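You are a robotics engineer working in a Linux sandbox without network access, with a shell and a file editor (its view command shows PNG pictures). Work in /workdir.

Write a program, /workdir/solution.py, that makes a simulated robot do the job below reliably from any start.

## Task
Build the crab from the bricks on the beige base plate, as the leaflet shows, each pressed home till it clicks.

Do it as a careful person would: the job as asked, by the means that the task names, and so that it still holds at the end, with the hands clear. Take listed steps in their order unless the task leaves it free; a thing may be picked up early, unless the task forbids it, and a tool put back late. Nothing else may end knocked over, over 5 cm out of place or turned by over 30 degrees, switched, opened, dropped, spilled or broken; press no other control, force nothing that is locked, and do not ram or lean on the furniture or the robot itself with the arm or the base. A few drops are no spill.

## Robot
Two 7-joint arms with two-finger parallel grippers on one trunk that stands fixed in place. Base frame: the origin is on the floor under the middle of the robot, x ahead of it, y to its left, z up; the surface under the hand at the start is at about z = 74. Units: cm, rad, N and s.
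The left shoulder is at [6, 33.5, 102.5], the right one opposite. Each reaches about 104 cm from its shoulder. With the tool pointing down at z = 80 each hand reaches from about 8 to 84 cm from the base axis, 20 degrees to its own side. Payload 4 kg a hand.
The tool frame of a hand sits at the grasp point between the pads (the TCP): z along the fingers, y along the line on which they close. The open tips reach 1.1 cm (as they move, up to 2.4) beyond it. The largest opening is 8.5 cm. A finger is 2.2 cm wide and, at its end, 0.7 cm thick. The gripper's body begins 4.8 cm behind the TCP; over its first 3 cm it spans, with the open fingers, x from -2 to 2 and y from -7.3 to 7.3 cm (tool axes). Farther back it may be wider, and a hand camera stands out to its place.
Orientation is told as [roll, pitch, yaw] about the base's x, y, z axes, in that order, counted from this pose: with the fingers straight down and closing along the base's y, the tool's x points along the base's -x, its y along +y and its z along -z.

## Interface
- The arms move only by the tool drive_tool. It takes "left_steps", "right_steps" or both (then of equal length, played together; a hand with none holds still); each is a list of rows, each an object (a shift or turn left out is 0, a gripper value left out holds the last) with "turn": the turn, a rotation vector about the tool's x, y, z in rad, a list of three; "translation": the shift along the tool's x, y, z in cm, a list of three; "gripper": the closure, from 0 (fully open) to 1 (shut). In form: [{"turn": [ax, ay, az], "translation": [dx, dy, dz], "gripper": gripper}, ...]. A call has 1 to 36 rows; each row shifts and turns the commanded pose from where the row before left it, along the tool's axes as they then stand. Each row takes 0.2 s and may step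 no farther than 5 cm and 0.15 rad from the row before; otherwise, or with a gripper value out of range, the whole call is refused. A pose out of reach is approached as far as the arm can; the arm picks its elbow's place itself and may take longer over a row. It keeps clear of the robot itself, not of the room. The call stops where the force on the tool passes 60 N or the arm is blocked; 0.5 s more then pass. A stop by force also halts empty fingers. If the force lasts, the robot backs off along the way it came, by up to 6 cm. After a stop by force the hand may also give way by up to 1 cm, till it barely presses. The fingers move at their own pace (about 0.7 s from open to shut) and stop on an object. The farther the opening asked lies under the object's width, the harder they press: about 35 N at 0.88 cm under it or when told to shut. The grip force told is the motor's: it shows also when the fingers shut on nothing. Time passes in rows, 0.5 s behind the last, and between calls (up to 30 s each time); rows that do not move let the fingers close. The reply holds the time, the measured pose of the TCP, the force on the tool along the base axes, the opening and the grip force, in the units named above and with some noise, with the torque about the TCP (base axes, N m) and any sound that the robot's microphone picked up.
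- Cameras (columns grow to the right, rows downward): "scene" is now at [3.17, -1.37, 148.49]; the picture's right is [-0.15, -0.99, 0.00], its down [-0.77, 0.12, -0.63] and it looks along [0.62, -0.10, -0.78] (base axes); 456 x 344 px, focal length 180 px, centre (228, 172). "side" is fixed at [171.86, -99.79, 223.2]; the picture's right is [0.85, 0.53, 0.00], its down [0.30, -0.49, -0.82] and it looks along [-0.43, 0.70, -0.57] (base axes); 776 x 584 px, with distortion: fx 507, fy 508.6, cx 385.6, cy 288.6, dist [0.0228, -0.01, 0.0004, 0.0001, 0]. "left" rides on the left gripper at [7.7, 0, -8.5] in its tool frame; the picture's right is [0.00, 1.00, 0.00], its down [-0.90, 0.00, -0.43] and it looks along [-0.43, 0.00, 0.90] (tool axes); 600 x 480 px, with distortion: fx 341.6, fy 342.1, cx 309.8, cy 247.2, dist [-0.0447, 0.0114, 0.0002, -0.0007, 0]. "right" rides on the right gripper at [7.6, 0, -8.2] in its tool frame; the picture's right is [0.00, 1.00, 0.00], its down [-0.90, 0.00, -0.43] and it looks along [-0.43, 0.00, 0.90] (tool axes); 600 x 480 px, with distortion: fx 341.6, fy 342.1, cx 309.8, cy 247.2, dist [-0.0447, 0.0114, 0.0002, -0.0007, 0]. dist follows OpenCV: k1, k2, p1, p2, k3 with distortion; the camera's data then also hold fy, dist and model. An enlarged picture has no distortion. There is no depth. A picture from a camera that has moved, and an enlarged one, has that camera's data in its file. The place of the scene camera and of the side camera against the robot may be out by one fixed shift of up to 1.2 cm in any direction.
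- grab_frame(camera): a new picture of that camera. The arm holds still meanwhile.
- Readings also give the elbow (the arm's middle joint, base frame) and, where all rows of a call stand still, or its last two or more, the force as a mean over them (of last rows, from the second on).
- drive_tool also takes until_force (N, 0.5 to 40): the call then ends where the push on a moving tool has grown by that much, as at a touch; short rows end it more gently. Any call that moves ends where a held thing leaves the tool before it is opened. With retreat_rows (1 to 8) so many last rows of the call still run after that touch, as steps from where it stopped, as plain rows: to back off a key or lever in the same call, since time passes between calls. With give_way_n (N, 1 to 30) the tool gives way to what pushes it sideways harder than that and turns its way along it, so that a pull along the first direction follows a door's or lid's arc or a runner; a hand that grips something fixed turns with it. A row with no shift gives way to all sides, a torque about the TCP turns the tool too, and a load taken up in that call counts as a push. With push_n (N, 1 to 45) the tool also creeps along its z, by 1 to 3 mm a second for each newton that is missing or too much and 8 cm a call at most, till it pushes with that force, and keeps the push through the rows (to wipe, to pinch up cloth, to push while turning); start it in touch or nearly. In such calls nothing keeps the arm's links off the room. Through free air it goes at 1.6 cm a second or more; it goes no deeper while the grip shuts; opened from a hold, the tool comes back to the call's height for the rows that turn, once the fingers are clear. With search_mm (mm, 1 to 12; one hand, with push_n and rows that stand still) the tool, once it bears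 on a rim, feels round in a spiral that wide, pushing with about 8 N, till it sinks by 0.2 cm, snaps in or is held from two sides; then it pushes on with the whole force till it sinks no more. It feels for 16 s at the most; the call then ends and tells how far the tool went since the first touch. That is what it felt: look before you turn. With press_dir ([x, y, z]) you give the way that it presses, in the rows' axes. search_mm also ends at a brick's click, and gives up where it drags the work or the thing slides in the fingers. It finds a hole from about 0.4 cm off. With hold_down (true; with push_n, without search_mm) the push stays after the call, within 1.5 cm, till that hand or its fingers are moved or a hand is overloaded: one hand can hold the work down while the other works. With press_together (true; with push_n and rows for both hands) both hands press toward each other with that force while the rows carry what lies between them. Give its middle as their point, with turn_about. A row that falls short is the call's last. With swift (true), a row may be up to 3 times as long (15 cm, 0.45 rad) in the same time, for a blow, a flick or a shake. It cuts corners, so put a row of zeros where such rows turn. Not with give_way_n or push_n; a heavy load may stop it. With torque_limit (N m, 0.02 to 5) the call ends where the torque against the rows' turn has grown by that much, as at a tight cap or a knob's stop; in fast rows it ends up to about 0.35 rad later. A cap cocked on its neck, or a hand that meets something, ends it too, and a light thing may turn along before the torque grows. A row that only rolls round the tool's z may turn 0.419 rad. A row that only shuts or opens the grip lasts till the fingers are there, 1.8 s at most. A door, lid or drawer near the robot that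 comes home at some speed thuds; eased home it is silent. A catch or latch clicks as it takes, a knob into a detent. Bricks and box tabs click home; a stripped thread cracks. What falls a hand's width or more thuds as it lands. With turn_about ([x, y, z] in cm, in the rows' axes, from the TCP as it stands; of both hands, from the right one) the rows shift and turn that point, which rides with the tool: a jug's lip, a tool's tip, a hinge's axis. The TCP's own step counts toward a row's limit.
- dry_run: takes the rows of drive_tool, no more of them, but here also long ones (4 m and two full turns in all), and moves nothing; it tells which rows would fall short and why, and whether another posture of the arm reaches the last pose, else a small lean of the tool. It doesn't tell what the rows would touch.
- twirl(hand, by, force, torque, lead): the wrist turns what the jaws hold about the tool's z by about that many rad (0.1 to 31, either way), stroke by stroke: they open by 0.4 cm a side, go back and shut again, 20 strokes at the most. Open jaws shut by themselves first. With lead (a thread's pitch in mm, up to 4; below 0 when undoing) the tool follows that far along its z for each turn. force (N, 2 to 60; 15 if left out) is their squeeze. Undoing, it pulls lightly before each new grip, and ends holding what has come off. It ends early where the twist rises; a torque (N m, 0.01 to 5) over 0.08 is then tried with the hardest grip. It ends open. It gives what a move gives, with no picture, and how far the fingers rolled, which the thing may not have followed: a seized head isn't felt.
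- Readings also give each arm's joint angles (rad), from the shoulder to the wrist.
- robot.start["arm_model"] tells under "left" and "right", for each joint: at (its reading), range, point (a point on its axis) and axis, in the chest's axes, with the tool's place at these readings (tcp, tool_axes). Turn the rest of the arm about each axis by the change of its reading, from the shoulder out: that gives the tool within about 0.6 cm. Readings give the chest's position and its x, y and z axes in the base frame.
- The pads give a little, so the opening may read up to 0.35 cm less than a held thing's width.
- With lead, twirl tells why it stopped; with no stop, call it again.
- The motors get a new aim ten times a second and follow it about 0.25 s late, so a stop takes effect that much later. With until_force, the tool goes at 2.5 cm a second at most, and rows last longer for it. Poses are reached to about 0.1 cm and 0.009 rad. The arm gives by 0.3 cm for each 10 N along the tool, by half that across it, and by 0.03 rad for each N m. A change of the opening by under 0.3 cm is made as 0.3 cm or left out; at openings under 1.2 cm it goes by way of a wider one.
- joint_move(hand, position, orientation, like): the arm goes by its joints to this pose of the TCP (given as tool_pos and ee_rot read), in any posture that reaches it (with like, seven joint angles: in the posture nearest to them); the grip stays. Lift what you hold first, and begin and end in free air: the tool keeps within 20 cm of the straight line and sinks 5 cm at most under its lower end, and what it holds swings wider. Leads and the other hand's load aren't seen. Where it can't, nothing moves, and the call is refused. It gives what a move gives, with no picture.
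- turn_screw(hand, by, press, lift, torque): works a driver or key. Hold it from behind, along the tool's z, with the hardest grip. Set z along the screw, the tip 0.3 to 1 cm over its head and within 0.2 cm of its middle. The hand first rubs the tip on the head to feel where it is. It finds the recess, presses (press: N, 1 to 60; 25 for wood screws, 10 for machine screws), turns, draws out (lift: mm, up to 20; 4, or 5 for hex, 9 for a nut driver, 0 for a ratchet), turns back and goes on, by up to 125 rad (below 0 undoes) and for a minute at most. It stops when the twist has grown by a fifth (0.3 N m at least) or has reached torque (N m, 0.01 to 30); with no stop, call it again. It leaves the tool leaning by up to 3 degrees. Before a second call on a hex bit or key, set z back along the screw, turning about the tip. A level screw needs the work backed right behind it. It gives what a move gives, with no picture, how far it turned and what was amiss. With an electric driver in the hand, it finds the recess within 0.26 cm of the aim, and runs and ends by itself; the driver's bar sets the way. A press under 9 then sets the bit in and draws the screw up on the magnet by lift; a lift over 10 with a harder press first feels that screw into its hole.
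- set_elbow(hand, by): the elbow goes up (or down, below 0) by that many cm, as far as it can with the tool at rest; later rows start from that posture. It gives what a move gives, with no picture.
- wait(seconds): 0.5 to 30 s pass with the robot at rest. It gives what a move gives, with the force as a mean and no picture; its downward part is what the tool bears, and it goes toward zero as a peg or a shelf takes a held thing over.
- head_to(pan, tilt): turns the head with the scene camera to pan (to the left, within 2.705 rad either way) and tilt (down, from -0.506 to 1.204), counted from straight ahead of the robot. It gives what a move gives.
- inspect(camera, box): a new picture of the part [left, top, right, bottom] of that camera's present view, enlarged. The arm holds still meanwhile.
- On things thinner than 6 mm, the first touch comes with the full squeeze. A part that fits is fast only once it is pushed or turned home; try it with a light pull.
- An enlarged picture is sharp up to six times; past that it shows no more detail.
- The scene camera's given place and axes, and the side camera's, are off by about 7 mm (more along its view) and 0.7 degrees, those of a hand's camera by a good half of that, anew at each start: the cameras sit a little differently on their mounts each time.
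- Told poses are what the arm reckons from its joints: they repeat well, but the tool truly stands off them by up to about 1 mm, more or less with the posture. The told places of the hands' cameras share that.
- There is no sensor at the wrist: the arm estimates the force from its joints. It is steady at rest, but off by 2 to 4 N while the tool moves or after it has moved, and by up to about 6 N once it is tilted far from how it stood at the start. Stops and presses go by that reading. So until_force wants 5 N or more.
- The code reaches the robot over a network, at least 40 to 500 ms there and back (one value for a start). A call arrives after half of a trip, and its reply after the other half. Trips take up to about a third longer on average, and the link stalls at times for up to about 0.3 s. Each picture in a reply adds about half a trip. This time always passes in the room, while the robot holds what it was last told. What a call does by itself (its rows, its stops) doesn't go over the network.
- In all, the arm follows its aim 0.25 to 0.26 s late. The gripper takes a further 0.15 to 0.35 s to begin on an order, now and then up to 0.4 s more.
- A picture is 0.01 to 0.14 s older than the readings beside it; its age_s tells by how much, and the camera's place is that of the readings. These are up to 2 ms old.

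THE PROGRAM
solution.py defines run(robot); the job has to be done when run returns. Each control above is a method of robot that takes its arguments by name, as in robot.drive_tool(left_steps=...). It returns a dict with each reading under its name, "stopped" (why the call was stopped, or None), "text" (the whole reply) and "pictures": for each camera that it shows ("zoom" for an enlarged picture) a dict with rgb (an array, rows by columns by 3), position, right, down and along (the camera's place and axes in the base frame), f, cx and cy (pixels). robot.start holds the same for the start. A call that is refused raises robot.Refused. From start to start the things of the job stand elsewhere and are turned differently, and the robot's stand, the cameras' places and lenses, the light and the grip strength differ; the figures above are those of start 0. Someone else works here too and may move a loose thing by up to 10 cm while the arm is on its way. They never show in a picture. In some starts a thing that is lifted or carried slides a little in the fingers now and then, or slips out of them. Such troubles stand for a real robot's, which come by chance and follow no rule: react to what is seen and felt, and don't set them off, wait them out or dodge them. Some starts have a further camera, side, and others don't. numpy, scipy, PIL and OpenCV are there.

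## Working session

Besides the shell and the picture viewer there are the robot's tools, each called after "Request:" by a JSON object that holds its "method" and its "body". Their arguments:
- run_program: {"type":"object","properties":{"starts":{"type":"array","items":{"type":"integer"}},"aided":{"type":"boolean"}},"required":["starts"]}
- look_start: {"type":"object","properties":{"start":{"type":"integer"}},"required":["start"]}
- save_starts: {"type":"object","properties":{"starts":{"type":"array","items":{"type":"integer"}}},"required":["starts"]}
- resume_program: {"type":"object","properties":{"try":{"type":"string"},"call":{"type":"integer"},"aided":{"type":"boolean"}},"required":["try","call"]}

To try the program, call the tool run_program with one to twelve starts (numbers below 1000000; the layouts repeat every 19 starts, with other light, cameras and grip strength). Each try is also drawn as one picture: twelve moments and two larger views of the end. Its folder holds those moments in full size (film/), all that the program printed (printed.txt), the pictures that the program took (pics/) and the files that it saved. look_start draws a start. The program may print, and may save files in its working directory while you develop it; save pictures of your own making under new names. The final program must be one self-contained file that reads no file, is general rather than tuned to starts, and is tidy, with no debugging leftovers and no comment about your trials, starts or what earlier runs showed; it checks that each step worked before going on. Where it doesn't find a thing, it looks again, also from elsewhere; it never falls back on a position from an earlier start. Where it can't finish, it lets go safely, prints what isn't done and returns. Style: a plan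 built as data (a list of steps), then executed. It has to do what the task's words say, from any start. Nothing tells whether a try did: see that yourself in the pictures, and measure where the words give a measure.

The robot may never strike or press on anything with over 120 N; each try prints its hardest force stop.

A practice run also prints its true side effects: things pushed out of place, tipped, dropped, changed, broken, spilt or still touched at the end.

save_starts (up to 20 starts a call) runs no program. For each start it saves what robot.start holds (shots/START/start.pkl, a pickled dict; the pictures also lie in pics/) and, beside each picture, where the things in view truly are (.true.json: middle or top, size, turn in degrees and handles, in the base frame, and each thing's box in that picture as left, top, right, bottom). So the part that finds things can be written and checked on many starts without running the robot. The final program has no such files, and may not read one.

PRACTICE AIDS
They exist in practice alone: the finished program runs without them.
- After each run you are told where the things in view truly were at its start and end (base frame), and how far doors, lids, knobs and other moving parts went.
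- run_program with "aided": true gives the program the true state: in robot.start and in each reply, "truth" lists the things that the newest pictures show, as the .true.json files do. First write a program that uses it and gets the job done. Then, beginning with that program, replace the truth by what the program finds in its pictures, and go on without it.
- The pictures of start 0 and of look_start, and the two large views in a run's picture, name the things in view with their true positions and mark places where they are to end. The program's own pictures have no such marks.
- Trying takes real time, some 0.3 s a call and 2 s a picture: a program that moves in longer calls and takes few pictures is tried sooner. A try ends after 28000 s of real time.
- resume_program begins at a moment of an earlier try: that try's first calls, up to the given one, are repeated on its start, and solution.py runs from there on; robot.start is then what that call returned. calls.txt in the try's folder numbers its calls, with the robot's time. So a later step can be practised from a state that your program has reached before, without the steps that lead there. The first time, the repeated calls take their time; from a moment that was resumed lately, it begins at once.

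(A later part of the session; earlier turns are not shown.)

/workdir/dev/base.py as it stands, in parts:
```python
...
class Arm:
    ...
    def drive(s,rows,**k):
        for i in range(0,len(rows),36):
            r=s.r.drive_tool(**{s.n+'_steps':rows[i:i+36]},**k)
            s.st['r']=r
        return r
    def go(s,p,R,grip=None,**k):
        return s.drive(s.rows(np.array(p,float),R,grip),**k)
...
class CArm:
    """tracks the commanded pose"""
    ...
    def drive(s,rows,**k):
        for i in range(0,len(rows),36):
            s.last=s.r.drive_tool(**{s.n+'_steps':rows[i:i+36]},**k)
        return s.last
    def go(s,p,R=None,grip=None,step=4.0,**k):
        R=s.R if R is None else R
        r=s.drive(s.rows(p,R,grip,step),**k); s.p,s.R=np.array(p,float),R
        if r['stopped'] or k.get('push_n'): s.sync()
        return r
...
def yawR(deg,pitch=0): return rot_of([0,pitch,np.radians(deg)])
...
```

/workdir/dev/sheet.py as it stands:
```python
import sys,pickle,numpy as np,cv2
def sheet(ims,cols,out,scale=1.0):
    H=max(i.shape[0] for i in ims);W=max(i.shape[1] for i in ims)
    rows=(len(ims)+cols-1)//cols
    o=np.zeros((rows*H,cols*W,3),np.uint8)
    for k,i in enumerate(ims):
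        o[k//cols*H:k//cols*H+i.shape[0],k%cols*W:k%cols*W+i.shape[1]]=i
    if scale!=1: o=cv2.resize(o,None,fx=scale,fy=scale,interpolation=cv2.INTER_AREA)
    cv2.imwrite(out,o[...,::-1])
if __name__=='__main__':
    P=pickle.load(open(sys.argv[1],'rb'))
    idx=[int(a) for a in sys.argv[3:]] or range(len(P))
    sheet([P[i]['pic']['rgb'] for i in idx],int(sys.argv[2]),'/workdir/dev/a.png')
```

```bash
cd /workdir && cat $(ls -d runs/* | tail -1)/log.txt
```

```text
 53.9 [64.07, -11.1, 80.02] [-0.005, -0.002, -1.543] F [0.2, -0.7, 0.2] w 0.92 0.2  
0.00 55.4 [64.1, -11.07, 79.48] [-0.002, -0.002, -1.543] F [0.5, -1.8, 3.2] w 0.95 0.2  
0.25 56.2 [64.07, -11.08, 79.47] [0.0, 0.0, -1.543] F [0.1, -2.0, 7.3] w 0.92 0.0  
0.50 57.0 [64.07, -11.08, 79.47] [0.003, 0.0, -1.543] F [1.4, -1.9, 9.4] w 0.92 0.1  
0.75 57.8 [64.07, -11.08, 79.47] [0.003, 0.0, -1.543] F [-0.3, -2.6, 13.9] w 0.92 0.0  
1.00 58.5 [64.06, -11.08, 79.47] [0.005, 0.0, -1.543] F [1.0, -1.7, 16.0] w 0.92 0.0  
1.25 59.3 [64.05, -11.08, 79.47] [0.009, 0.002, -1.543] F [1.0, -2.3, 20.1] w 0.95 0.1  
1.50 60.1 [64.02, -11.08, 79.46] [0.01, 0.002, -1.543] F [1.1, -2.7, 22.9] w 0.95 0.4  
1.75 60.8 [64.01, -11.08, 79.46] [0.013, 0.002, -1.543] F [-0.2, -2.4, 27.1] w 0.92 0.0  
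2.00 61.6 [64.0, -11.09, 79.45] [0.017, 0.002, -1.543] F [0.2, -3.0, 30.1] w 0.92 0.0  
2.25 62.4 [63.96, -11.1, 79.37] [0.019, 0.004, -1.541] F [0.4, -1.9, 32.3] w 0.95 0.3  
2.50 63.2 [63.96, -11.1, 79.37] [0.021, 0.004, -1.543] F [-0.2, -2.3, 35.1] w 0.95 1.0  
2.75 63.9 [63.94, -11.1, 79.37] [0.023, 0.004, -1.543] F [-0.4, -2.9, 39.2] w 1.0 1.5  
3.00 64.7 [63.92, -11.1, 79.36] [0.026, 0.004, -1.543] F [-0.1, -2.6, 41.8] w 1.04 2.4  
3.25 66.0 [63.79, -11.15, 79.35] [0.016, 0.002, -1.541] F [-1.5, -0.4, 4.5] w 1.0 0.3 stopped in row 1 (right hand): the held thing left the tool; the commanded pose is now the ['heard: click']
[{'name': 'beige base plate', 'centre': [65.7, -11.1, 74.5], 'size': [19.2, 16.0, 1.1], 'yaw': -88.0, 'tilt': 0, 'foot_top_z': [74.0, 75.1]}, {'name': 'red two-by-six brick', 'centre': [64.1, -11.1, 75.8], 'size': [9.6, 3.2, 2.3], 'yaw': -88.0, 'tilt': 0, 'foot_top_z': [74.6, 77.0]}]
```

```bash
cd /workdir
cat > dev/comp.py <<'E'
import pickle,numpy as np
from scipy.spatial.transform import Rotation as Rot
from scipy.optimize import least_squares
R0=np.diag([-1.,1.,-1.])
def rot_of(rpy): return Rot.from_euler('xyz',rpy).as_matrix()@R0
s=pickle.load(open('/workdir/shots/6/start.pkl','rb')); M=s['arm_model']['right']; chest=np.array(s['chest position'])
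def fk(q):
    R=np.eye(3);t=np.zeros(3);ax=[];pt=[]
    for a,p,q0,qi in zip(M['axis'],M['point'],M['at'],q):
        a=R@np.array(a);a/=np.linalg.norm(a);p=R@np.array(p)+t
        ax.append(a);pt.append(p)
        Q=Rot.from_rotvec(a*(qi-q0)).as_matrix()
        R=Q@R;t=Q@(t-p)+p
    tcp=R@np.array(M['tcp'])+t
    J=np.array([np.r_[np.cross(a,tcp-p)/100,a] for a,p in zip(ax,pt)]).T
    return tcp+chest,J
rec=pickle.load(open('/workdir/runs/010_start6/rec.pkl','rb'))[1:-1]
A=[];B=[]
for r in rec:
    p,J=fk(r['joint angles'])
    d=np.r_[(np.array(r['tool_pos'])-r['cp'])/100,Rot.from_matrix(rot_of(r['ee_rot'])@r['cR'].T).as_rotvec()]
    W=np.r_[r['wrist_force'],r['moment']]
    print(np.round(p-r['tool_pos'],2),np.round(d*100,2),W, np.round(np.array(r['joint angles'])-rec[0]['joint angles'],3))
    A.append(J*(J.T@W));B.append(d)
A=np.vstack(A);B=np.concatenate(B)
w=np.tile([1,1,1,.2,.2,.2],len(rec))
for G in (np.array([[1,1,1,1,0,0,0],[0,0,0,0,1,1,1]]).T,np.eye(7)):
    c=np.linalg.lstsq((A@G)*w[:,None],B*w,rcond=None)[0]
    print('k',1/c); print(np.round(((A@G)@c-B).reshape(-1,6)[::3]*100,2))
E
python3 dev/comp.py
```

```text
[ 0.03 -0.05  0.04] [ 0.    0.03  0.03 -0.21  0.19 -0.71] [ 0.5  -1.8   3.2   0.22 -0.12  0.01] [0. 0. 0. 0. 0. 0. 0.]
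[-0.02 -0.02 -0.07] [ 0.05  0.05  0.27  0.    0.   -0.71] [ 0.1  -2.    7.3   0.36 -0.03 -0.03] [ 0.    -0.001  0.     0.007  0.002 -0.007 -0.001]
[-0.07  0.03 -0.08] [ 0.12  0.09  0.52  0.01 -0.3  -0.71] [ 1.4  -1.9   9.4   0.34 -0.03 -0.01] [ 0.    -0.003  0.     0.012  0.002 -0.012 -0.003]
[-0.06 -0.02 -0.09] [ 0.2   0.12  0.77  0.01 -0.3  -0.71] [-3.00e-01 -2.60e+00  1.39e+01  3.20e-01  1.00e-02 -2.00e-02] [ 0.    -0.003  0.001  0.012  0.002 -0.012 -0.003]
[-0.    0.04 -0.03] [ 0.26  0.16  1.02  0.02 -0.5  -0.71] [ 1.0e+00 -1.7e+00  1.6e+01  3.1e-01  7.0e-02 -1.0e-02] [-0.001 -0.005  0.     0.015  0.002 -0.017 -0.003]
[ 0.01  0.   -0.03] [ 0.33  0.2   1.27  0.23 -0.89 -0.71] [ 1.00e+00 -2.30e+00  2.01e+01  3.00e-01  1.30e-01 -2.00e-02] [-0.001 -0.007  0.001  0.019  0.003 -0.021 -0.005]
[0.09 0.05 0.04] [ 0.37  0.23  1.51  0.23 -0.99 -0.71] [ 1.10e+00 -2.70e+00  2.29e+01  2.70e-01  7.00e-02 -2.00e-02] [-0.001 -0.01   0.001  0.024  0.005 -0.028 -0.007]
[ 0.04  0.07 -0.04] [ 0.44  0.26  1.76  0.24 -1.29 -0.71] [-2.00e-01 -2.40e+00  2.71e+01  2.60e-01  1.10e-01 -2.00e-02] [-0.001 -0.01   0.001  0.027  0.005 -0.031 -0.008]
[0.07 0.01 0.02] [ 0.5   0.29  2.    0.25 -1.69 -0.71] [ 0.2  -3.   30.1   0.3   0.06  0.08] [-0.001 -0.014  0.003  0.034  0.007 -0.038 -0.01 ]
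[ 0.09 -0.   -0.02] [ 0.54  0.31  2.17  0.46 -1.89 -0.51] [ 4.00e-01 -1.90e+00  3.23e+01  3.10e-01 -1.00e-02  1.30e-01] [-0.003 -0.015  0.003  0.041  0.007 -0.047 -0.012]
[-0.01  0.05 -0.07] [ 0.61  0.35  2.42  0.47 -2.09 -0.72] [-2.00e-01 -2.30e+00  3.51e+01  2.90e-01  1.00e-02  1.30e-01] [-0.001 -0.015  0.003  0.043  0.009 -0.047 -0.012]
[-0.    0.11 -0.05] [ 0.67  0.38  2.67  0.47 -2.29 -0.72] [-0.4  -2.9  39.2   0.29  0.07  0.17] [-0.001 -0.017  0.003  0.047  0.009 -0.052 -0.014]
[ 0.04 -0.06 -0.07] [ 0.72  0.42  2.91  0.48 -2.59 -0.72] [-1.00e-01 -2.60e+00  4.18e+01  3.10e-01  3.00e-02  1.20e-01] [-0.003 -0.019  0.005  0.052  0.009 -0.057 -0.015]
k [807.90943767 -89.73769793]
[[ 0.08 -0.03  0.16  0.55 -0.33  0.28]
 [ 0.31  0.02 -0.03  0.84 -1.23  0.29]
 [ 0.31 -0.01 -0.23  0.94 -1.08  0.04]
 [ 0.37  0.04 -0.37  0.85 -1.05 -0.12]
 [ 0.5   0.07 -0.61  1.32 -1.37 -0.04]]
k [  934.96035406   540.10036355  1197.40890953 -1694.05037182
   -59.70203328   176.53071342   -36.04938855]
[[ 0.    0.04  0.19  0.72 -0.24  0.26]
 [-0.03 -0.07  0.13  0.49 -0.64  0.46]
 [-0.06 -0.02  0.    0.86 -0.78  0.31]
 [-0.01 -0.01 -0.04  0.7  -1.01  0.04]
 [-0.07 -0.06 -0.19  0.92 -1.04  0.23]]
```

```bash
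cd /workdir && cat dev/base.py > solution.py; cat >> solution.py <<'E'
def run(robot):
    A=CArm(robot,'right')
    for (x,y,yaw) in ((53,-12,-30),(53,-2,-90),(51,-22,-150),(77,-14,-60)):
        A.go([A.p[0],A.p[1],84]); A.go([x,y,84],yawR(yaw),grip=0.9)
        t=np.array([x,y,76.36]); A.go(t+[0,0,0.3]); A.b(); rec(A)
        u=np.array([6-x,-33.5-y,0]); u/=np.linalg.norm(u); v=np.array([-u[1],u[0],0])
        for d,a,b in ((1,.3,0),(2,.6,0),(2,.3,0),(2,.9,0),(2,.6,.3),(2,.6,-.3),(2.7,.8,0),(0,0,0)):
            A.go(t+[0,0,-d]+a*u+b*v); r=A.drive([{}]*2); A.b(str((d,a,b))); rec(A)
E
cat > dev/comp2.py <<'E'
exec(open('/workdir/dev/comp.py').read().split('rec=pickle')[0])
import glob
rec=pickle.load(open(sorted(glob.glob('/workdir/runs/*/rec.pkl'))[-1],'rb'))
A=[];B=[]
for r in rec:
    p,J=fk(r['joint angles'])
    d=np.r_[(np.array(r['tool_pos'])-r['cp'])/100,Rot.from_matrix(rot_of(r['ee_rot'])@r['cR'].T).as_rotvec()]
    W=np.r_[r['wrist_force'],0,0,0]
    A.append(J*(J.T@W));B.append(d)
A=np.vstack(A);B=np.concatenate(B)
w=np.tile([1,1,1,.2,.2,.2],len(rec))
np.set_printoptions(suppress=True,linewidth=150)
for G in (np.array([[1,1,1,1,0,0,0],[0,0,0,0,1,1,1]]).T,np.array([[1,1,1,0,0,0,0],[0,0,0,1,0,0,0],[0,0,0,0,1,1,1]]).T,np.eye(7)):
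    c=np.linalg.lstsq((A@G)*w[:,None],B*w,rcond=None)[0]
    print('k',1/c); print(np.round(((A@G)@c-B).reshape(-1,6).std(0)*100,2))
for r,b in zip(rec,B.reshape(-1,6)): print(r['tool_pos'],r['wrist_force'],np.round(b*100,2))
E
```

```text
(no output)
```

Request:
{"method": "run_program", "body": {"starts": [6]}}

```text
start 6: the program ran to its end; ended at 79 s after 76 calls; force stops 0; side effects: none; picture: runs/011_start6/film.png
truly, at the start (base frame, cm): beige base plate middle [65.8, -11.0, 74.5], turned -88.0 degrees; white two-by-four brick middle [71.2, 27.8, 75.2], turned 85.0 degrees; white two-by-four brick middle [71.7, 11.1, 75.2], turned -91.0 degrees; red two-by-three sloped brick middle [58.9, -38.6, 75.2], turned -101.0 degrees; red two-by-three sloped brick middle [78.0, 18.7, 75.2], turned -94.0 degrees; red two-by-three sloped brick middle [78.4, -26.3, 75.2], turned 104.0 degrees; red two-by-three sloped brick middle [65.2, -38.9, 75.2], turned -76.0 degrees; orange two-by-four brick middle [84.6, 10.0, 75.2], turned -57.0 degrees; orange two-by-four brick middle [57.3, 6.2, 75.2], turned 61.0 degrees; orange two-by-two sloped brick middle [59.6, -28.0, 75.2], turned 64.0 degrees; orange two-by-two sloped brick middle [71.1, 19.7, 75.2], turned -98.0 degrees; red two-by-six brick middle [72.0, -31.1, 75.2], turned -91.0 degrees; red two-by-six brick middle [66.5, -28.0, 75.2], turned -94.0 degrees; red two-by-six brick middle [64.9, 14.6, 75.2], turned -75.0 degrees; red two-by-four brick middle [86.7, 20.2, 75.2], turned 107.0 degrees; red two-by-four sloped brick middle [63.8, 29.2, 75.2], turned 4.0 degrees
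truly, at the end (base frame, cm): beige base plate middle [65.7, -11.0, 74.5], turned -89.0 degrees; white two-by-four brick middle [71.2, 27.8, 75.2], turned 85.0 degrees; white two-by-four brick middle [71.7, 11.1, 75.2], turned -91.0 degrees; red two-by-three sloped brick middle [58.9, -38.6, 75.2], turned -101.0 degrees; red two-by-three sloped brick middle [78.0, 18.7, 75.2], turned -94.0 degrees; red two-by-three sloped brick middle [78.4, -26.3, 75.2], turned 104.0 degrees; red two-by-three sloped brick middle [65.2, -38.9, 75.2], turned -76.0 degrees; orange two-by-four brick middle [84.6, 10.0, 75.2], turned -57.0 degrees; orange two-by-four brick middle [57.3, 6.2, 75.2], turned 61.0 degrees; orange two-by-two sloped brick middle [59.6, -28.0, 75.2], turned 64.0 degrees; orange two-by-two sloped brick middle [71.1, 19.7, 75.2], turned -98.0 degrees; red two-by-six brick middle [72.0, -31.1, 75.2], turned -91.0 degrees; red two-by-six brick middle [66.5, -28.0, 75.2], turned -94.0 degrees; red two-by-six brick middle [64.9, 14.6, 75.2], turned -75.0 degrees; red two-by-four brick middle [86.7, 20.2, 75.2], turned 107.0 degrees; red two-by-four sloped brick middle [63.8, 29.2, 75.2], turned 4.0 degrees
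```

```bash
cd /workdir && python3 dev/comp2.py; grep -c stopped $(ls -d runs/* | tail -1)/log.txt
```

```text
k [577.02085822 122.13817397]
[0.47 0.22 0.93 0.57 1.53 3.59]
k [ 417.27779112 -581.34327055  221.64819085]
[0.46 0.22 1.   0.45 1.49 3.49]
k [4270.50237164  411.22700239  342.15540359 -713.27473732 -315.1570803   140.83640379   -0.04582434]
[0.46 0.16 1.02 0.43 1.46 3.6 ]
[53.06, -11.94, 76.73] [-1.0, -1.5, -1.3] [ 0.06  0.06  0.07 -0.37 -0.25  0.36]
[53.02, -11.99, 76.35] [-2.2, -3.8, 19.1] [ 0.29  0.13  0.99  0.02 -0.36  0.36]
[53.01, -12.0, 76.35] [-2.8, -5.1, 36.0] [ 0.56  0.25  1.99  0.36 -0.78  0.36]
[53.0, -12.04, 76.35] [-6.6, -6.2, 38.1] [ 0.27  0.08  1.99  0.11 -0.41  0.36]
[52.87, -12.21, 76.37] [0.0, -2.0, 1.8] [-0.01  0.    0.    0.07 -0.27  0.  ]
[52.88, -12.18, 76.35] [-6.3, -3.0, 37.6] [ 0.3   0.34  1.99  0.16 -0.32  0.2 ]
[52.88, -12.16, 76.36] [-2.9, -8.6, 37.3] [ 0.55 -0.18  2.   -0.4  -0.69  0.1 ]
[52.81, -12.31, 76.38] [-6.1, -9.2, 51.2] [ 0.54  0.02  2.72  0.09 -0.86  0.2 ]
[53.06, -11.79, 76.38] [-0.7, -0.7, 1.0] [0.   0.02 0.   0.   0.   0.  ]
[53.07, -1.97, 76.71] [-1.2, -0.9, 0.8] [ 0.07  0.03  0.05  0.    0.   -0.22]
[52.95, -2.02, 76.37] [-1.2, -2.3, 15.4] [ 0.2   0.15  1.01  0.2  -0.4  -0.22]
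[52.95, -2.02, 76.36] [-3.0, -4.2, 32.1] [ 0.45  0.31  2.    0.4  -0.7  -0.22]
[52.96, -2.02, 76.36] [-5.8, -5.7, 33.4] [ 0.21  0.15  2.    0.2  -0.3  -0.22]
[52.85, -2.0, 76.36] [-0.1, -1.5, 29.9] [ 0.6   0.5   2.    0.7  -1.4  -0.03]
[52.93, -2.01, 76.37] [-3.6, -0.2, 31.3] [ 0.26  0.57  2.01  0.6  -0.7  -0.02]
[52.87, -2.01, 76.36] [-1.4, -7.3, 30.8] [ 0.54  0.07  2.    0.2  -1.   -0.22]
[52.92, -2.02, 76.36] [-4.3, -5.4, 41.8] [ 0.58  0.43  2.7   0.4  -1.   -0.22]
[52.93, -2.02, 76.37] [-0.1, -0.7, 0.2] [-0.07 -0.02  0.01  0.    0.   -0.02]
[51.06, -21.96, 76.55] [-2.4, -1.5, 1.1] [ 0.06  0.04 -0.11  0.4   0.11 -0.  ]
[51.04, -21.96, 76.39] [-3.7, -2.9, 21.9] [ 0.33  0.11  1.03  0.35 -0.61 -0.  ]
[51.03, -21.95, 76.39] [-3.4, -2.7, 38.5] [ 0.61  0.2   2.03  0.2  -1.15 -0.  ]
[51.05, -21.96, 76.39] [-8.2, -4.6, 41.9] [ 0.34  0.11  2.03  0.03 -0.45 -0.  ]
[51.0, -21.95, 76.4] [1.1, -1.0, 37.6] [ 0.87  0.27  2.04  0.52 -1.9  -0.01]
[51.05, -22.0, 76.39] [-4.4, 2.0, 38.7] [ 0.56  0.44  2.03  0.77 -0.94  0.  ]
[50.84, -21.76, 76.4] [-2.2, -0.9, 2.8] [ 0.5   0.1   2.04 -0.01 -0.58  0.2 ]
[50.84, -21.78, 76.4] [-3.6, 2.5, 14.3] [ 0.62  0.42  2.74  0.55 -0.95  0.3 ]
[51.6, -21.91, 78.32] [-1.7, -0.2, 0.3] [ 0.6   0.09  1.96  0.1  -0.98  0.2 ]
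[76.07, -14.29, 78.91] [0.2, -0.6, -1.4] [-0.93 -0.29  2.25  0.48 -1.56 -8.38]
[75.87, -14.42, 77.54] [-2.2, -0.4, -0.1] [-0.84 -0.34  2.18  0.48 -1.56 -8.18]
[75.51, -14.47, 76.54] [-0.7, 0.4, 0.9] [-0.91 -0.31  2.18  0.48 -1.56 -8.18]
[75.86, -14.37, 76.56] [-1.4, -1.9, -0.2] [-0.85 -0.29  2.2   0.48 -1.56 -8.18]
[75.28, -14.48, 76.54] [0.4, -0.2, 1.6] [-0.85 -0.24  2.18  0.48 -1.56 -8.18]
[75.58, -14.74, 76.54] [-1.8, 0.1, -1.3] [-0.92 -0.29  2.18  0.48 -1.56 -8.18]
[75.47, -14.18, 76.58] [0.1, -2.8, 0.4] [-0.87 -0.31  2.22  0.48 -1.56 -8.18]
[75.44, -14.25, 76.36] [-0.5, -0.3, 6.5] [-0.79 -0.04  2.7   0.88 -1.68 -8.18]
[76.09, -14.36, 78.53] [-0.4, -1.2, -0.2] [-0.91 -0.36  2.17  0.43 -1.47 -8.18]
1
```

```bash
cd /workdir && grep stopped $(ls -d runs/* | tail -1)/log.txt | cut -c1-250; sed -i 's/^A=\[\];B=\[\]/rec=[rec[i] for i in list(range(4))+list(range(9,24))]+pickle.load(open("\/workdir\/runs\/010_start6\/rec.pkl","rb"))[1:-1]\nA=[];B=[]/; $d' dev/comp2.py && cat >> dev/comp2.py <<'E'
G=np.array([[1,1,1,1,0,0,0],[0,0,0,0,1,1,1]]).T
c=np.linalg.lstsq((A@G)*w[:,None],B*w,rcond=None)[0]
print(np.round(((A@G)@c-B).reshape(-1,6)*100,2))
for r in rec[0],rec[4],rec[13],rec[-1]:
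    p,J=fk(r['joint angles']); print(r['tool_pos'],np.round((J*(G@c))@J.T@[0,0,40,0,0,0]*100,2))
E
python3 dev/comp2.py
```

```text
(2, 0.6, -0.3) 55.2 [50.84, -21.76, 76.4] [0.003, 0.005, -2.616] F [-2.2, -0.9, 2.8] w 0.88 0.0 stopped in row 2 (right hand): the held thing left the tool; the commanded pose is now the 
k [707.18190178 194.89069424]
[0.25 0.09 0.32 0.38 0.74 0.33]
k [ 482.43298993 -904.11021606  322.06069976]
[0.12 0.11 0.23 0.3  0.62 0.48]
k [ 4027.25086224   481.52384948   446.8361828  -1179.25446958  -222.71831565   166.38805768    -0.07954959]
[0.08 0.07 0.23 0.39 0.6  0.51]
[[-0.18 -0.24 -0.17 -0.01  0.65 -0.43]
 [ 0.06 -0.25 -0.32 -0.25 -0.69 -0.51]
 [ 0.23 -0.24 -0.66 -0.29 -1.6  -0.56]
 [ 0.23 -0.16 -0.7  -0.4  -1.28 -0.57]
 [-0.16 -0.1  -0.06 -0.2   0.23  0.21]
 [ 0.16 -0.06 -0.3   0.17 -0.66  0.14]
 [ 0.26 -0.05 -0.52  0.47 -1.45  0.09]
 [ 0.27 -0.   -0.57  0.28 -1.27  0.09]
 [ 0.32 -0.01 -0.5   0.76 -1.33 -0.05]
 [ 0.33  0.13 -0.51  1.   -1.46  0.09]
 [ 0.33 -0.2  -0.61  0.07 -1.22 -0.09]
 [ 0.31 -0.07 -0.78  0.74 -1.75  0.07]
 [ 0.07 -0.05 -0.02 -0.13  0.04 -0.01]
 [-0.28 -0.17  0.06 -0.66  0.49 -0.04]
 [-0.06 -0.2  -0.4  -0.4  -0.25 -0.07]
 [ 0.22 -0.13 -0.81  0.14 -1.31 -0.04]
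 [ 0.06 -0.21 -0.86 -0.07 -0.9  -0.08]
 [ 0.42 -0.03 -0.7   0.23 -1.79 -0.  ]
 [ 0.2   0.03 -0.8   0.06 -1.49  0.18]
 [ 0.18 -0.22  0.17 -0.01 -0.64  0.57]
 [ 0.24 -0.2   0.17 -0.09 -0.81  0.56]
 [ 0.36 -0.22  0.1   0.04 -1.07  0.52]
 [ 0.29 -0.25  0.07  0.04 -1.16  0.5 ]
 [ 0.4  -0.16  0.01  0.34 -1.54  0.51]
 [ 0.49 -0.21  0.01  0.18 -1.61  0.46]
 [ 0.56 -0.25 -0.05  0.23 -1.88  0.42]
 [ 0.52 -0.17 -0.07  0.42 -1.76  0.46]
 [ 0.61 -0.23 -0.11  0.43 -1.81  0.41]
 [ 0.66 -0.08 -0.12  0.55 -1.97  0.27]
 [ 0.63 -0.12 -0.23  0.56 -1.93  0.45]
 [ 0.72 -0.16 -0.23  0.62 -2.16  0.4 ]
 [ 0.78 -0.12 -0.29  0.77 -2.27  0.41]]
[53.06, -11.94, 76.73] [ 1.12  0.61  1.66  1.29 -3.56  0.04]
[53.07, -1.97, 76.71] [ 1.18  0.86  2.08  2.32 -3.74 -0.03]
[51.06, -21.96, 76.55] [ 1.21  0.33  1.4   0.82 -3.55  0.04]
[63.92, -11.1, 79.36] [ 1.41  0.59  2.55  1.69 -4.73 -0.14]
```

```bash
cd /workdir
cat > dev/vis.py <<'E'
import cv2
import numpy as np
from scipy.spatial import ConvexHull
from scipy.spatial.transform import Rotation

PITCH = 1.6
BRICK_H = 1.92
PLATE_H = 0.64
STUD_H = 0.42
STUD_R = 0.47
BORE_R = 0.32
PLAY = 0.015
TOE_H = 0.4


def pose(position=(0, 0, 0), rotation=np.eye(3)):
    T = np.eye(4)
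    T[:3, :3], T[:3, 3] = rotation, position
    return T


def turn(vector):
    return Rotation.from_rotvec(vector).as_matrix()


def flat(x, y, z, yaw):
    return pose((x, y, z), turn((0, 0, yaw)))


def yaw_of(T):
    return np.arctan2(T[1, 0], T[0, 0])


def apply(T, points):
    return np.asarray(points) @ T[:3, :3].T + T[:3, 3]


def nudged(T, step):
    return pose(T[:3, 3] + step[:3], turn(step[3:]) @ T[:3, :3])


class Shape:
    def __init__(self, corners, studs, top):
        self.corners = np.array(corners, float)
        self.studs = np.array([(x, y, top + STUD_H) for x, y in studs]).reshape(-1, 3)
        hull = ConvexHull(self.corners)
        self.planes = np.unique(hull.equations.round(6), axis=0)
        samples = []
        for i, face in enumerate(hull.simplices):
            for k, j in enumerate(hull.neighbors[i]):
                n1, n2 = hull.equations[i, :3], hull.equations[j, :3]
                if i < j and n1 @ n2 < 0.9999:
                    a, b = self.corners[np.delete(face, k)]
                    length = np.linalg.norm(b - a)
                    count = max(1, int(length / 0.15))
                    samples += [(a + (b - a) * (s + 0.5) / count, (b - a) / length, n1, n2) for s in range(count)]
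        self.body_count = len(samples)
        up = np.array([0.0, 0.0, 1.0])
        for stud in self.studs:
            for radius, side in ((STUD_R, 1), (BORE_R, -1)):
                for angle in np.arange(16) * np.pi / 8:
                    out = np.array([np.cos(angle), np.sin(angle), 0.0])
                    samples.append((stud + radius * out, np.cross(up, out), up, side * out))
        self.points, self.tangents, self.face1, self.face2 = np.array(samples).transpose(1, 0, 2)


def block(nx, ny, height=BRICK_H, sloped=False):
    hx, hy = nx * PITCH / 2 - PLAY, ny * PITCH / 2 - PLAY
    if sloped:
        side = [(-hx, 0), (-hx, height), (PITCH - nx * PITCH / 2, height), (hx, TOE_H), (hx, 0)]
    else:
        side = [(-hx, 0), (-hx, height), (hx, height), (hx, 0)]
    studs = [((i - (nx - 1) / 2) * PITCH, (j - (ny - 1) / 2) * PITCH) for i in range(1 if sloped else nx) for j in range(ny)]
    return Shape([(x, y, z) for x, z in side for y in (-hy, hy)], studs, height)


def cylinder():
    r = PITCH / 2 - PLAY
    ring = np.arange(32) * np.pi / 16
    return Shape([(r * np.cos(a), r * np.sin(a), z) for a in ring for z in (0, BRICK_H)], [(0, 0)], BRICK_H)


class View:
    def __init__(self, picture, correction=np.eye(4)):
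        self.rgb = picture['rgb']
        axes = np.array([picture['right'], picture['down'], picture['along']]).T
        self.told = pose(picture['position'], Rotation.from_matrix(axes).as_matrix())
        self.T = self.told @ correction
        self.f, self.centre = picture['f'], np.array([picture['cx'], picture['cy']])
        self.smooth = cv2.GaussianBlur(self.rgb.astype(np.float32), (0, 0), 0.8)

    def project(self, points):
        local = (np.asarray(points) - self.T[:3, 3]) @ self.T[:3, :3]
        depth = np.maximum(local[..., 2], 0.1)
        return local[..., :2] / depth[..., None] * self.f + self.centre, depth


def hidden(eye, points, shape, T):
    inverse = np.linalg.inv(T)
    e, p = apply(inverse, eye), apply(inverse, points)
    start = shape.planes[:, :3] @ e + shape.planes[:, 3] + 0.02
    rate = (p - e) @ shape.planes[:, :3].T
    with np.errstate(divide='ignore', invalid='ignore'):
        cross = -start / rate
    enter = np.where(rate < 0, cross, 0).max(axis=1)
    leave = np.where(rate >= 0, cross, 1).min(axis=1)
    return enter < np.minimum(leave, 1)


class Edges:
    """The model's edges that a view should show, and the picture's gradients across them."""

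    def __init__(self, view, parts, T, blockers, reach, mask=None):
        eye = view.T[:3, 3]
        points, tangents, rims = [], [], []
        for shape, place in parts:
            W = T @ place
            sight = apply(np.linalg.inv(W), eye) - shape.points
            a, b = (sight * shape.face1).sum(1) > 0, (sight * shape.face2).sum(1) > 0
            keep = (a != b) | (a & b & ((shape.face1 * shape.face2).sum(1) < 0.95))
            points.append(apply(W, shape.points[keep]))
            tangents.append(shape.tangents[keep] @ W[:3, :3].T)
            rims.append(np.flatnonzero(keep) >= shape.body_count)
        points, tangents, rims = map(np.concatenate, (points, tangents, rims))
        uv, depth = view.project(points)
        height, width = view.rgb.shape[:2]
        keep = (uv > 3).all(1) & (uv < (width - 4, height - 4)).all(1)
        if mask is not None:
            keep[keep] = ~mask[uv[keep, 1].astype(int), uv[keep, 0].astype(int)]
        for shape, W in [(s, T @ p) for s, p in parts] + list(blockers):
            keep[keep] = ~hidden(eye, points[keep], shape, W)
        self.points, self.rims, uv, depth = points[keep], rims[keep], uv[keep], depth[keep]
        self.count = len(uv)
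        if not self.count:
            return
        along = view.project(self.points + 0.01 * tangents[keep])[0] - uv
        self.normals = along[:, ::-1] * (1, -1) / np.maximum(np.linalg.norm(along, axis=1), 1e-9)[:, None]
        self.uv = uv
        self.scale = view.f / depth
        lean = (self.normals * (uv - view.centre)).sum(1) / view.f
        push = (np.c_[self.normals, -lean] * self.scale[:, None]) @ view.T[:3, :3].T
        self.jacobian = np.c_[push, np.cross(self.points - T[:3, 3], push)]
        self.half = int(2 * (reach * self.scale.max() + 3))
        offsets = np.arange(-self.half - 1, self.half + 2) / 2
        grid = (uv[:, None] + offsets[:, None] * self.normals[:, None]).astype(np.float32)
        profile = cv2.remap(view.smooth, grid, None, cv2.INTER_CUBIC, borderMode=cv2.BORDER_REPLICATE)
        self.gradient = np.linalg.norm(profile[:, 2:] - profile[:, :-2], axis=2)

    def search(self, steps):
        """The mean edge strength after each of these pose steps."""
        strength = self.gradient / (self.gradient + 12)
        index = np.clip(np.rint(steps @ self.jacobian.T * 2).astype(int) + self.half, 0, 2 * self.half)
        return strength[np.arange(self.count), index].mean(axis=1)

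    def match(self, width):
        """For each sample: how far the nearest strong edge lies (px), and a weight."""
        g = self.gradient
        offsets = np.arange(-self.half + 1, self.half) / 2
        peak = (g[:, 1:-1] >= g[:, :-2]) & (g[:, 1:-1] > g[:, 2:])
        sigma = np.maximum(width * self.scale, 0.8)[:, None]
        merit = peak * g[:, 1:-1] / (g[:, 1:-1] + 8) * np.exp(-0.5 * (offsets / sigma) ** 2)
        best = merit.argmax(axis=1)
        rows = np.arange(self.count)
        a, b, c = g[rows, best], g[rows, best + 1], g[rows, best + 2]
        shift = offsets[best] + 0.25 * np.clip((c - a) / np.maximum(2 * b - a - c, 1e-6), -1, 1)
        return shift, merit[rows, best]


def fit(view, parts, T, sigma, blockers=(), reach=0.0, twist=0.0, mask=None):
    T0 = T
    sigma = np.maximum(np.array(sigma, float), 1e-6)
    if reach:
        radius = max(np.linalg.norm(apply(p, s.corners)[:, :2], axis=1).max() for s, p in parts)
        edges = Edges(view, parts, T, blockers, 1.5 * reach + twist * radius, mask)
        if edges.count < 20:
            return T, 0.0, edges
        shifts = np.linspace(-reach, reach, 2 * int(reach / 0.05) + 1)
        turns = np.linspace(-twist, twist, 2 * int(twist * radius / 0.07) + 1) if twist * radius > 0.07 else [0]
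        steps = np.array([(x, y, 0, 0, 0, a) for x in shifts for y in shifts for a in turns])
        T = nudged(T, steps[np.concatenate([edges.search(s) for s in np.array_split(steps, 1 + len(steps) // 500)]).argmax()])
    for width in (0.1, 0.07, 0.05, 0.04, 0.04, 0.04):
        edges = Edges(view, parts, T, blockers, 2.5 * width, mask)
        if edges.count < 20:
            return T, 0.0, edges
        shift, weight = edges.match(width)
        gone = np.r_[T[:3, 3] - T0[:3, 3], Rotation.from_matrix(T[:3, :3] @ T0[:3, :3].T).as_rotvec()]
        J = edges.jacobian * (weight / 4)[:, None]
        T = nudged(T, np.linalg.solve(J.T @ edges.jacobian + np.diag(sigma ** -2), J.T @ shift - gone / sigma ** 2))
    return T, weight.mean(), edges
E
cat > dev/t1.py <<'E'
import sys; sys.path.insert(0,'/workdir/dev')
from vis import *; import pickle,time
from sheet import sheet
np.set_printoptions(suppress=True,precision=3,linewidth=150)
def draw(v,es,k=2):
    im=cv2.resize(v.rgb,None,fx=k,fy=k,interpolation=cv2.INTER_CUBIC)
    for e in es:
        for u in e.uv: im[int((u[1]+.5)*k),int((u[0]+.5)*k)]=(0,255,0) if True else 0
    return im
def desc(T): return np.r_[T[:3,3],np.degrees(Rotation.from_matrix(T[:3,:3]).as_euler('xyz'))]
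if __name__=='__main__':
  P=pickle.load(open('/workdir/runs/005_start6/right_pics.pkl','rb'))
  plate=block(12,10,PLATE_H); b6=block(6,2)
  ims=[]
  for i in (0,1,2,8,9,11):
    v=View(P[i]['pic']); t=time.time()
    mask=cv2.dilate((v.smooth.max(2)<45).astype(np.uint8),np.ones((5,5)))>0
    T,q,e=fit(v,[(plate,np.eye(4))],flat(65.8,-11,74,np.radians(-88)),(1,1,1,.05,.05,.1),reach=0.6,twist=0.02,mask=mask)
    sh,w=e.match(0.08)
    print(i,desc(T),round(q,2),e.count,round(time.time()-t,2)); 
    if i==9: ims.append(draw(v,[e]))
  for i in (3,4,5,6,7,9):
    v=View(P[i]['pic']); t=time.time()
    T0=flat(72,-31.1,74+(i>5)*4,np.radians(-91)) if i<8 else flat(64.2,-11.05,76,np.radians(-88))
    T,q,e=fit(v,[(b6,np.eye(4))],T0,(1,1,1,.05,.05,.1),reach=0.6,twist=0.04)
    print(i,desc(T),round(q,2),e.count,round(time.time()-t,2),P[i]['pos'])
    if i==7: ims.append(draw(v,[e]))
  sheet([i[:800,200:1000] for i in ims],2,'/workdir/dev/a.png')
E
python3 dev/t1.py
```

```text
0 [ 65.419 -11.513  73.994  -0.283  -0.151 -88.36 ] 0.67 4404 0.23
1 [ 65.15  -10.681  73.978  -0.061  -0.266 -87.645] 0.48 4175 0.2
2 [ 65.79  -10.999  74.008  -0.258  -0.134 -88.313] 0.33 4306 0.19
8 [ 65.122 -10.657  73.969  -0.467   0.12  -88.323] 0.58 3309 0.18
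9 [ 65.172 -10.559  74.002  -0.147  -0.188 -87.371] 0.42 2358 0.15
11 [ 65.154 -10.577  73.985  -0.544   0.217 -87.835] 0.44 4038 0.19
3 [ 71.275 -30.778  74.008  -0.506   0.196 -91.525] 0.64 597 0.02 [71.96, -31.13, 84.06]
4 [ 71.282 -30.761  73.984  -0.704   0.106 -91.384] 0.69 597 0.03 [71.96, -31.13, 84.06]
5 [ 71.31  -30.808  73.973  -0.479   0.066 -91.467] 0.7 597 0.03 [72.09, -31.1, 77.09]
6 [ 71.475 -30.795  78.003   0.033   0.028 -90.872] 0.64 597 0.03 [72.05, -31.1, 81.1]
7 [ 71.473 -30.795  78.     -0.268  -0.009 -90.89 ] 0.69 597 0.03 [72.05, -31.1, 81.1]
9 [ 63.639 -10.784  75.97   -0.303  -0.175 -87.889] 0.69 597 0.04 [64.26, -11.05, 79.09]
```

View /workdir/dev/a.png

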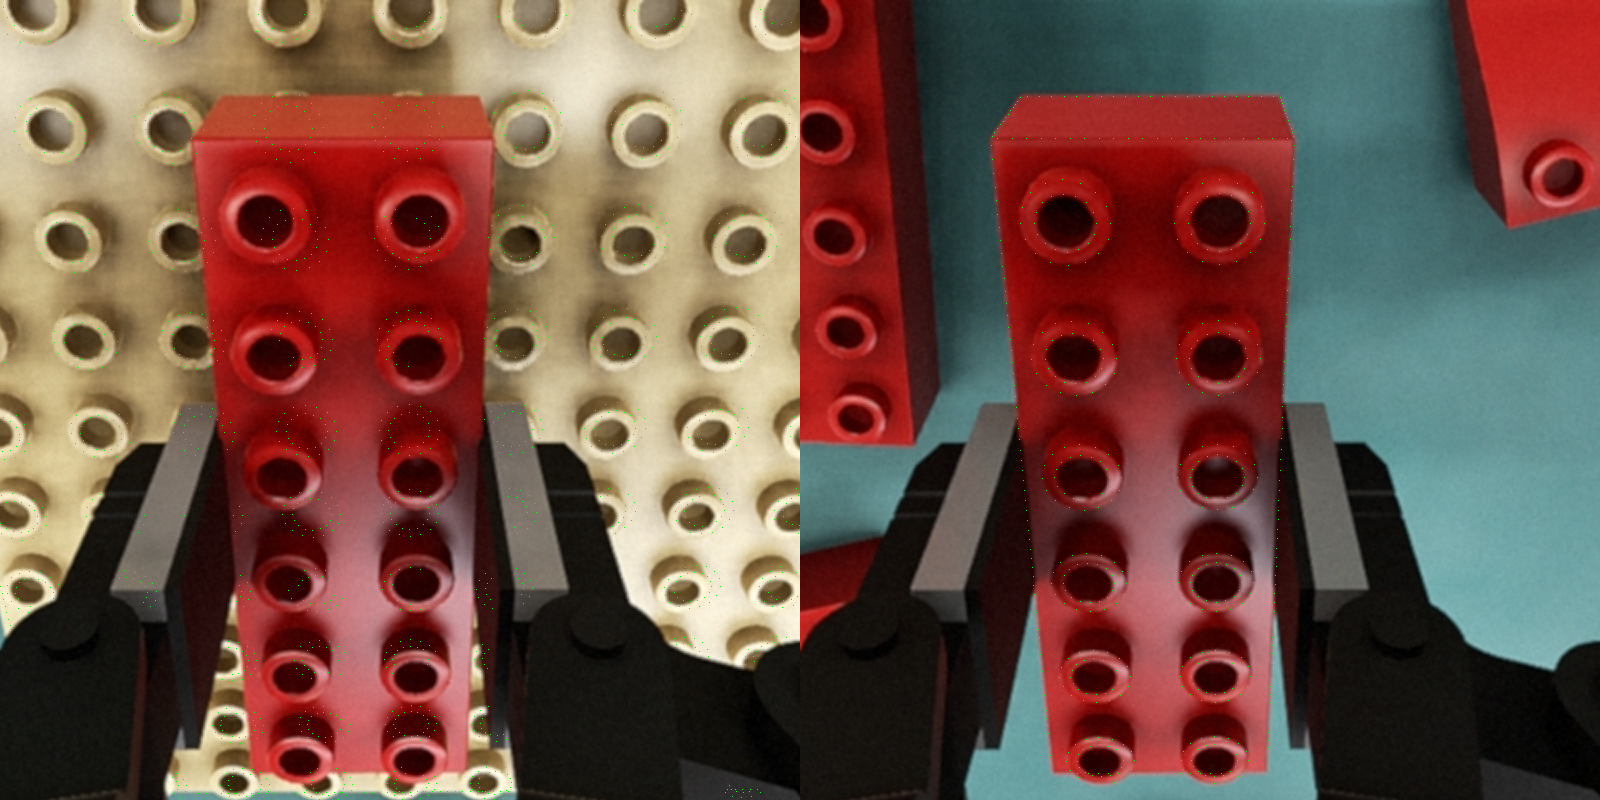

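```bash
cd /workdir && cat > dev/t2.py <<'E'
from t1 import *
import vis
P=pickle.load(open('/workdir/runs/005_start6/right_pics.pkl','rb'))
def dims(v,shape,T,e):
    # regress residuals on pose + dims
    sh,w=e.match(0.05)
    L=apply(np.linalg.inv(T),e.points)
    push=e.jacobian[:,:3]@T[:3,:3]
    d=L[:,None,:2]-shape.studs[None,:,:2]; k=np.linalg.norm(d,axis=2).argmin(1); d=d[np.arange(len(k)),k]; r=np.linalg.norm(d,axis=1)
    rad=(push[:,:2]*d/r[:,None]).sum(1)
    outer=e.rims&(r>0.4); inner=e.rims&(r<0.4); body=~e.rims
    hx,hy=shape.corners[:,:2].max(0)
    grow=push[:,0]*np.sign(L[:,0])*(abs(L[:,0])>hx-.01)+push[:,1]*np.sign(L[:,1])*(abs(L[:,1])>hy-.01)
    A=np.c_[e.jacobian,rad*outer,rad*inner,grow*body,push[:,2]*body*(L[:,2]>.01),push[:,2]*body*(L[:,2]<.01),push[:,2]*outer]
    x=np.linalg.lstsq(A*w[:,None]**.5,sh*w**.5,rcond=None)[0]
    return 'Rout %.3f Rin %.3f grow %.3f top %.3f bottom %.3f outz %.3f'%tuple(x[6:])+' w out %.2f in %.2f body %.2f'%(w[outer].mean(),w[inner].mean(),w[body].mean())
if __name__=='__main__':
  plate=block(12,10,PLATE_H); b6=block(6,2)
  for i in (0,1,2,8,9,11):
    v=View(P[i]['pic']); t=time.time()
    mask=cv2.dilate((v.smooth.max(2)<45).astype(np.uint8),np.ones((5,5)))>0
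    T=flat(65.8,-11,74,np.radians(-88))
    bl=[(b6,flat(63.639,-10.784,75.97,np.radians(-87.9)))] if i in(8,9) else []
    for k in range(2): T,q,e=fit(v,[(plate,np.eye(4))],T,(1,1,1,.05,.05,.1),bl,reach=0.9/(1+3*k),twist=0.02,mask=mask)
    print(i,desc(T),round(q,2),e.count,round(time.time()-t,2),dims(v,plate,T,e)); 
  for i in (3,4,5,6,7,9):
    v=View(P[i]['pic']); t=time.time()
    T=flat(72,-31.1,74+(i>5)*4,np.radians(-91)) if i<8 else flat(64.2,-11.05,76,np.radians(-88))
    for k in range(2): T,q,e=fit(v,[(b6,np.eye(4))],T,(1,1,1,.05,.05,.1),reach=0.9/(1+3*k),twist=0.04)
    print(i,desc(T),round(q,2),e.count,dims(v,b6,T,e))
E
cd dev && python3 t2.py
```

```text
0 [ 65.418 -11.512  73.994  -0.29   -0.157 -88.359] 0.67 4404 0.47 Rout 0.004 Rin -0.050 grow 0.012 top -0.013 bottom 0.548 outz 0.015 w out 0.68 in 0.59 body 0.85
1 [ 65.07  -10.69   73.731   0.816  -1.125 -88.015] 0.53 4182 0.45 Rout -0.006 Rin 0.003 grow -0.003 top 0.063 bottom 0.000 outz -0.058 w out 0.51 in 0.59 body 0.42
2 [ 65.791 -10.926  73.969  -0.586   0.018 -88.341] 0.35 4306 0.44 Rout 0.002 Rin -0.001 grow -0.002 top 0.009 bottom 0.000 outz -0.003 w out 0.33 in 0.32 body 0.54
8 [ 65.11  -10.659  73.97   -0.384   0.117 -88.389] 0.65 2801 0.34 Rout -0.007 Rin -0.033 grow -0.004 top 0.006 bottom 0.000 outz -0.002 w out 0.69 in 0.66 body 0.88
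9 [ 65.126 -10.657  73.973  -0.387   0.102 -88.401] 0.67 1847 0.24 Rout -0.007 Rin -0.029 grow -0.019 top 0.024 bottom 0.000 outz -0.005 w out 0.67 in 0.71 body 0.84
11 [ 65.082 -10.615  74.007  -0.371   0.087 -88.401] 0.58 4024 0.45 Rout -0.007 Rin -0.038 grow 0.000 top 0.013 bottom 0.000 outz 0.004 w out 0.59 in 0.56 body 0.83
3 [ 71.279 -30.777  74.012  -0.333   0.237 -91.526] 0.64 597 Rout -0.009 Rin -0.041 grow 0.015 top -0.004 bottom -0.133 outz 0.012 w out 0.66 in 0.61 body 0.75
4 [ 71.286 -30.76   73.983  -0.431   0.081 -91.479] 0.74 597 Rout -0.010 Rin -0.024 grow -0.005 top 0.041 bottom -0.049 outz 0.013 w out 0.72 in 0.77 body 0.81
5 [ 71.313 -30.808  73.972  -0.354   0.087 -91.481] 0.7 597 Rout -0.009 Rin -0.026 grow -0.009 top 0.002 bottom -0.029 outz -0.012 w out 0.69 in 0.73 body 0.76
6 [ 71.474 -30.794  78.003   0.002   0.037 -90.877] 0.64 597 Rout -0.008 Rin -0.032 grow -0.016 top 0.004 bottom -0.076 outz -0.015 w out 0.65 in 0.67 body 0.73
7 [ 71.473 -30.795  78.     -0.277  -0.024 -90.888] 0.69 597 Rout -0.008 Rin -0.025 grow -0.013 top -0.004 bottom -0.046 outz -0.013 w out 0.68 in 0.74 body 0.74
9 [ 63.638 -10.785  75.97   -0.343  -0.16  -87.885] 0.69 597 Rout -0.007 Rin -0.025 grow -0.015 top 0.000 bottom -0.016 outz -0.016 w out 0.69 in 0.74 body 0.72
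```

```bash
cd /workdir
cd dev && sed -i 's/^STUD_R = .*/STUD_R = 0.465/; s/^BORE_R = .*/BORE_R = 0.29/; s/^PLAY = .*/PLAY = 0.02/' vis.py && cat > data.py <<'E'
import pickle,json,glob,numpy as np,cv2
def start_pic(i,cam):
    s=pickle.load(open(f'/workdir/shots/{i}/start.pkl','rb')); p=dict(s['pictures'][cam])
    K=np.array([[p['f'],0,p['cx']],[0,p['fy'],p['cy']],[0,0,1]]); K2=K.copy(); K2[1,1]=p['f']
    m=cv2.initUndistortRectifyMap(K,np.array(p['dist']),None,K2,p['rgb'].shape[1::-1],cv2.CV_32FC1)
    p['rgb']=cv2.remap(p['rgb'],*m,cv2.INTER_CUBIC,borderMode=cv2.BORDER_REPLICATE)
    return p,s
def truth(i):
    th={}
    for f in glob.glob(f'/workdir/shots/{i}/pics/*.true.json'):
        for t in json.load(open(f))['things']: th[(t['name'],tuple(t['centre']))]=t
    return list(th.values())
E
cat > t3.py <<'E'
from t1 import *; from data import *
OTHER,TABLE,RED,ORANGE,BEIGE,WHITE,BLACK=range(7)
def label(smooth):
    hue,sat,val=cv2.split(cv2.cvtColor(smooth,cv2.COLOR_RGB2HSV))
    teal=(abs(hue-180)<40)&(sat>0.2)&(val>60)
    ref=np.median(smooth[teal],axis=0)
    hue,sat,val=cv2.split(cv2.cvtColor((smooth*(np.array([100,166,168])/ref)).astype(np.float32),cv2.COLOR_RGB2HSV))
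    hue=(hue+60)%360-60
    labels=np.zeros(hue.shape,np.uint8)
    labels[(sat<0.2)&(val>95)]=WHITE
    labels[(abs(hue-180)<35)&(sat>=0.2)]=TABLE
    labels[(hue>38)&(hue<100)&(sat>0.13)]=BEIGE
    labels[(hue>12)&(hue<=38)&(sat>0.2)]=ORANGE
    labels[(hue<=12)&(sat>0.15)]=RED
    labels[(val<45)&(sat*val<16)]=BLACK
    return labels,ref
PAL=np.array([(128,0,255),(0,150,150),(255,0,0),(255,150,0),(200,200,80),(255,255,255),(0,0,0)],np.uint8)
if __name__=='__main__':
  ims=[]
  for i in range(19):
    for cam in('left','right'):
        p,s=start_pic(i,cam); v=View(p); l,ref=label(v.smooth); print(ref.round(),end=' ')
        if cam=='left' and i<12: ims+=[v.rgb[170:450,40:460],PAL[l][170:450,40:460]]
  sheet(ims,4,'a.png')
E
python3 t3.py
```

```text
[117. 176. 182.] [126. 179. 183.] [111. 170. 174.] [105. 161. 163.] [106. 153. 143.] [129. 197. 195.] [124. 190. 189.] [129. 189. 190.] [113. 169. 176.] [120. 176. 178.] [118. 173. 168.] [131. 187. 182.] [120. 181. 179.] [126. 191. 191.] [103. 158. 160.] [118. 183. 185.] [166. 225. 219.] [140. 191. 188.] [100. 149. 152.] [135. 187. 184.] [111. 170. 178.] [107. 156. 156.] [131. 202. 210.] [116. 161. 156.] [143. 212. 219.] [153. 219. 222.] [153. 214. 213.] [133. 198. 208.] [ 98. 148. 153.] [103. 177. 198.] [133. 194. 193.] [113. 167. 166.] [120. 186. 185.] [108. 167. 167.] [122. 178. 178.] [149. 215. 211.] [107. 157. 150.] [133. 188. 181.] 
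```

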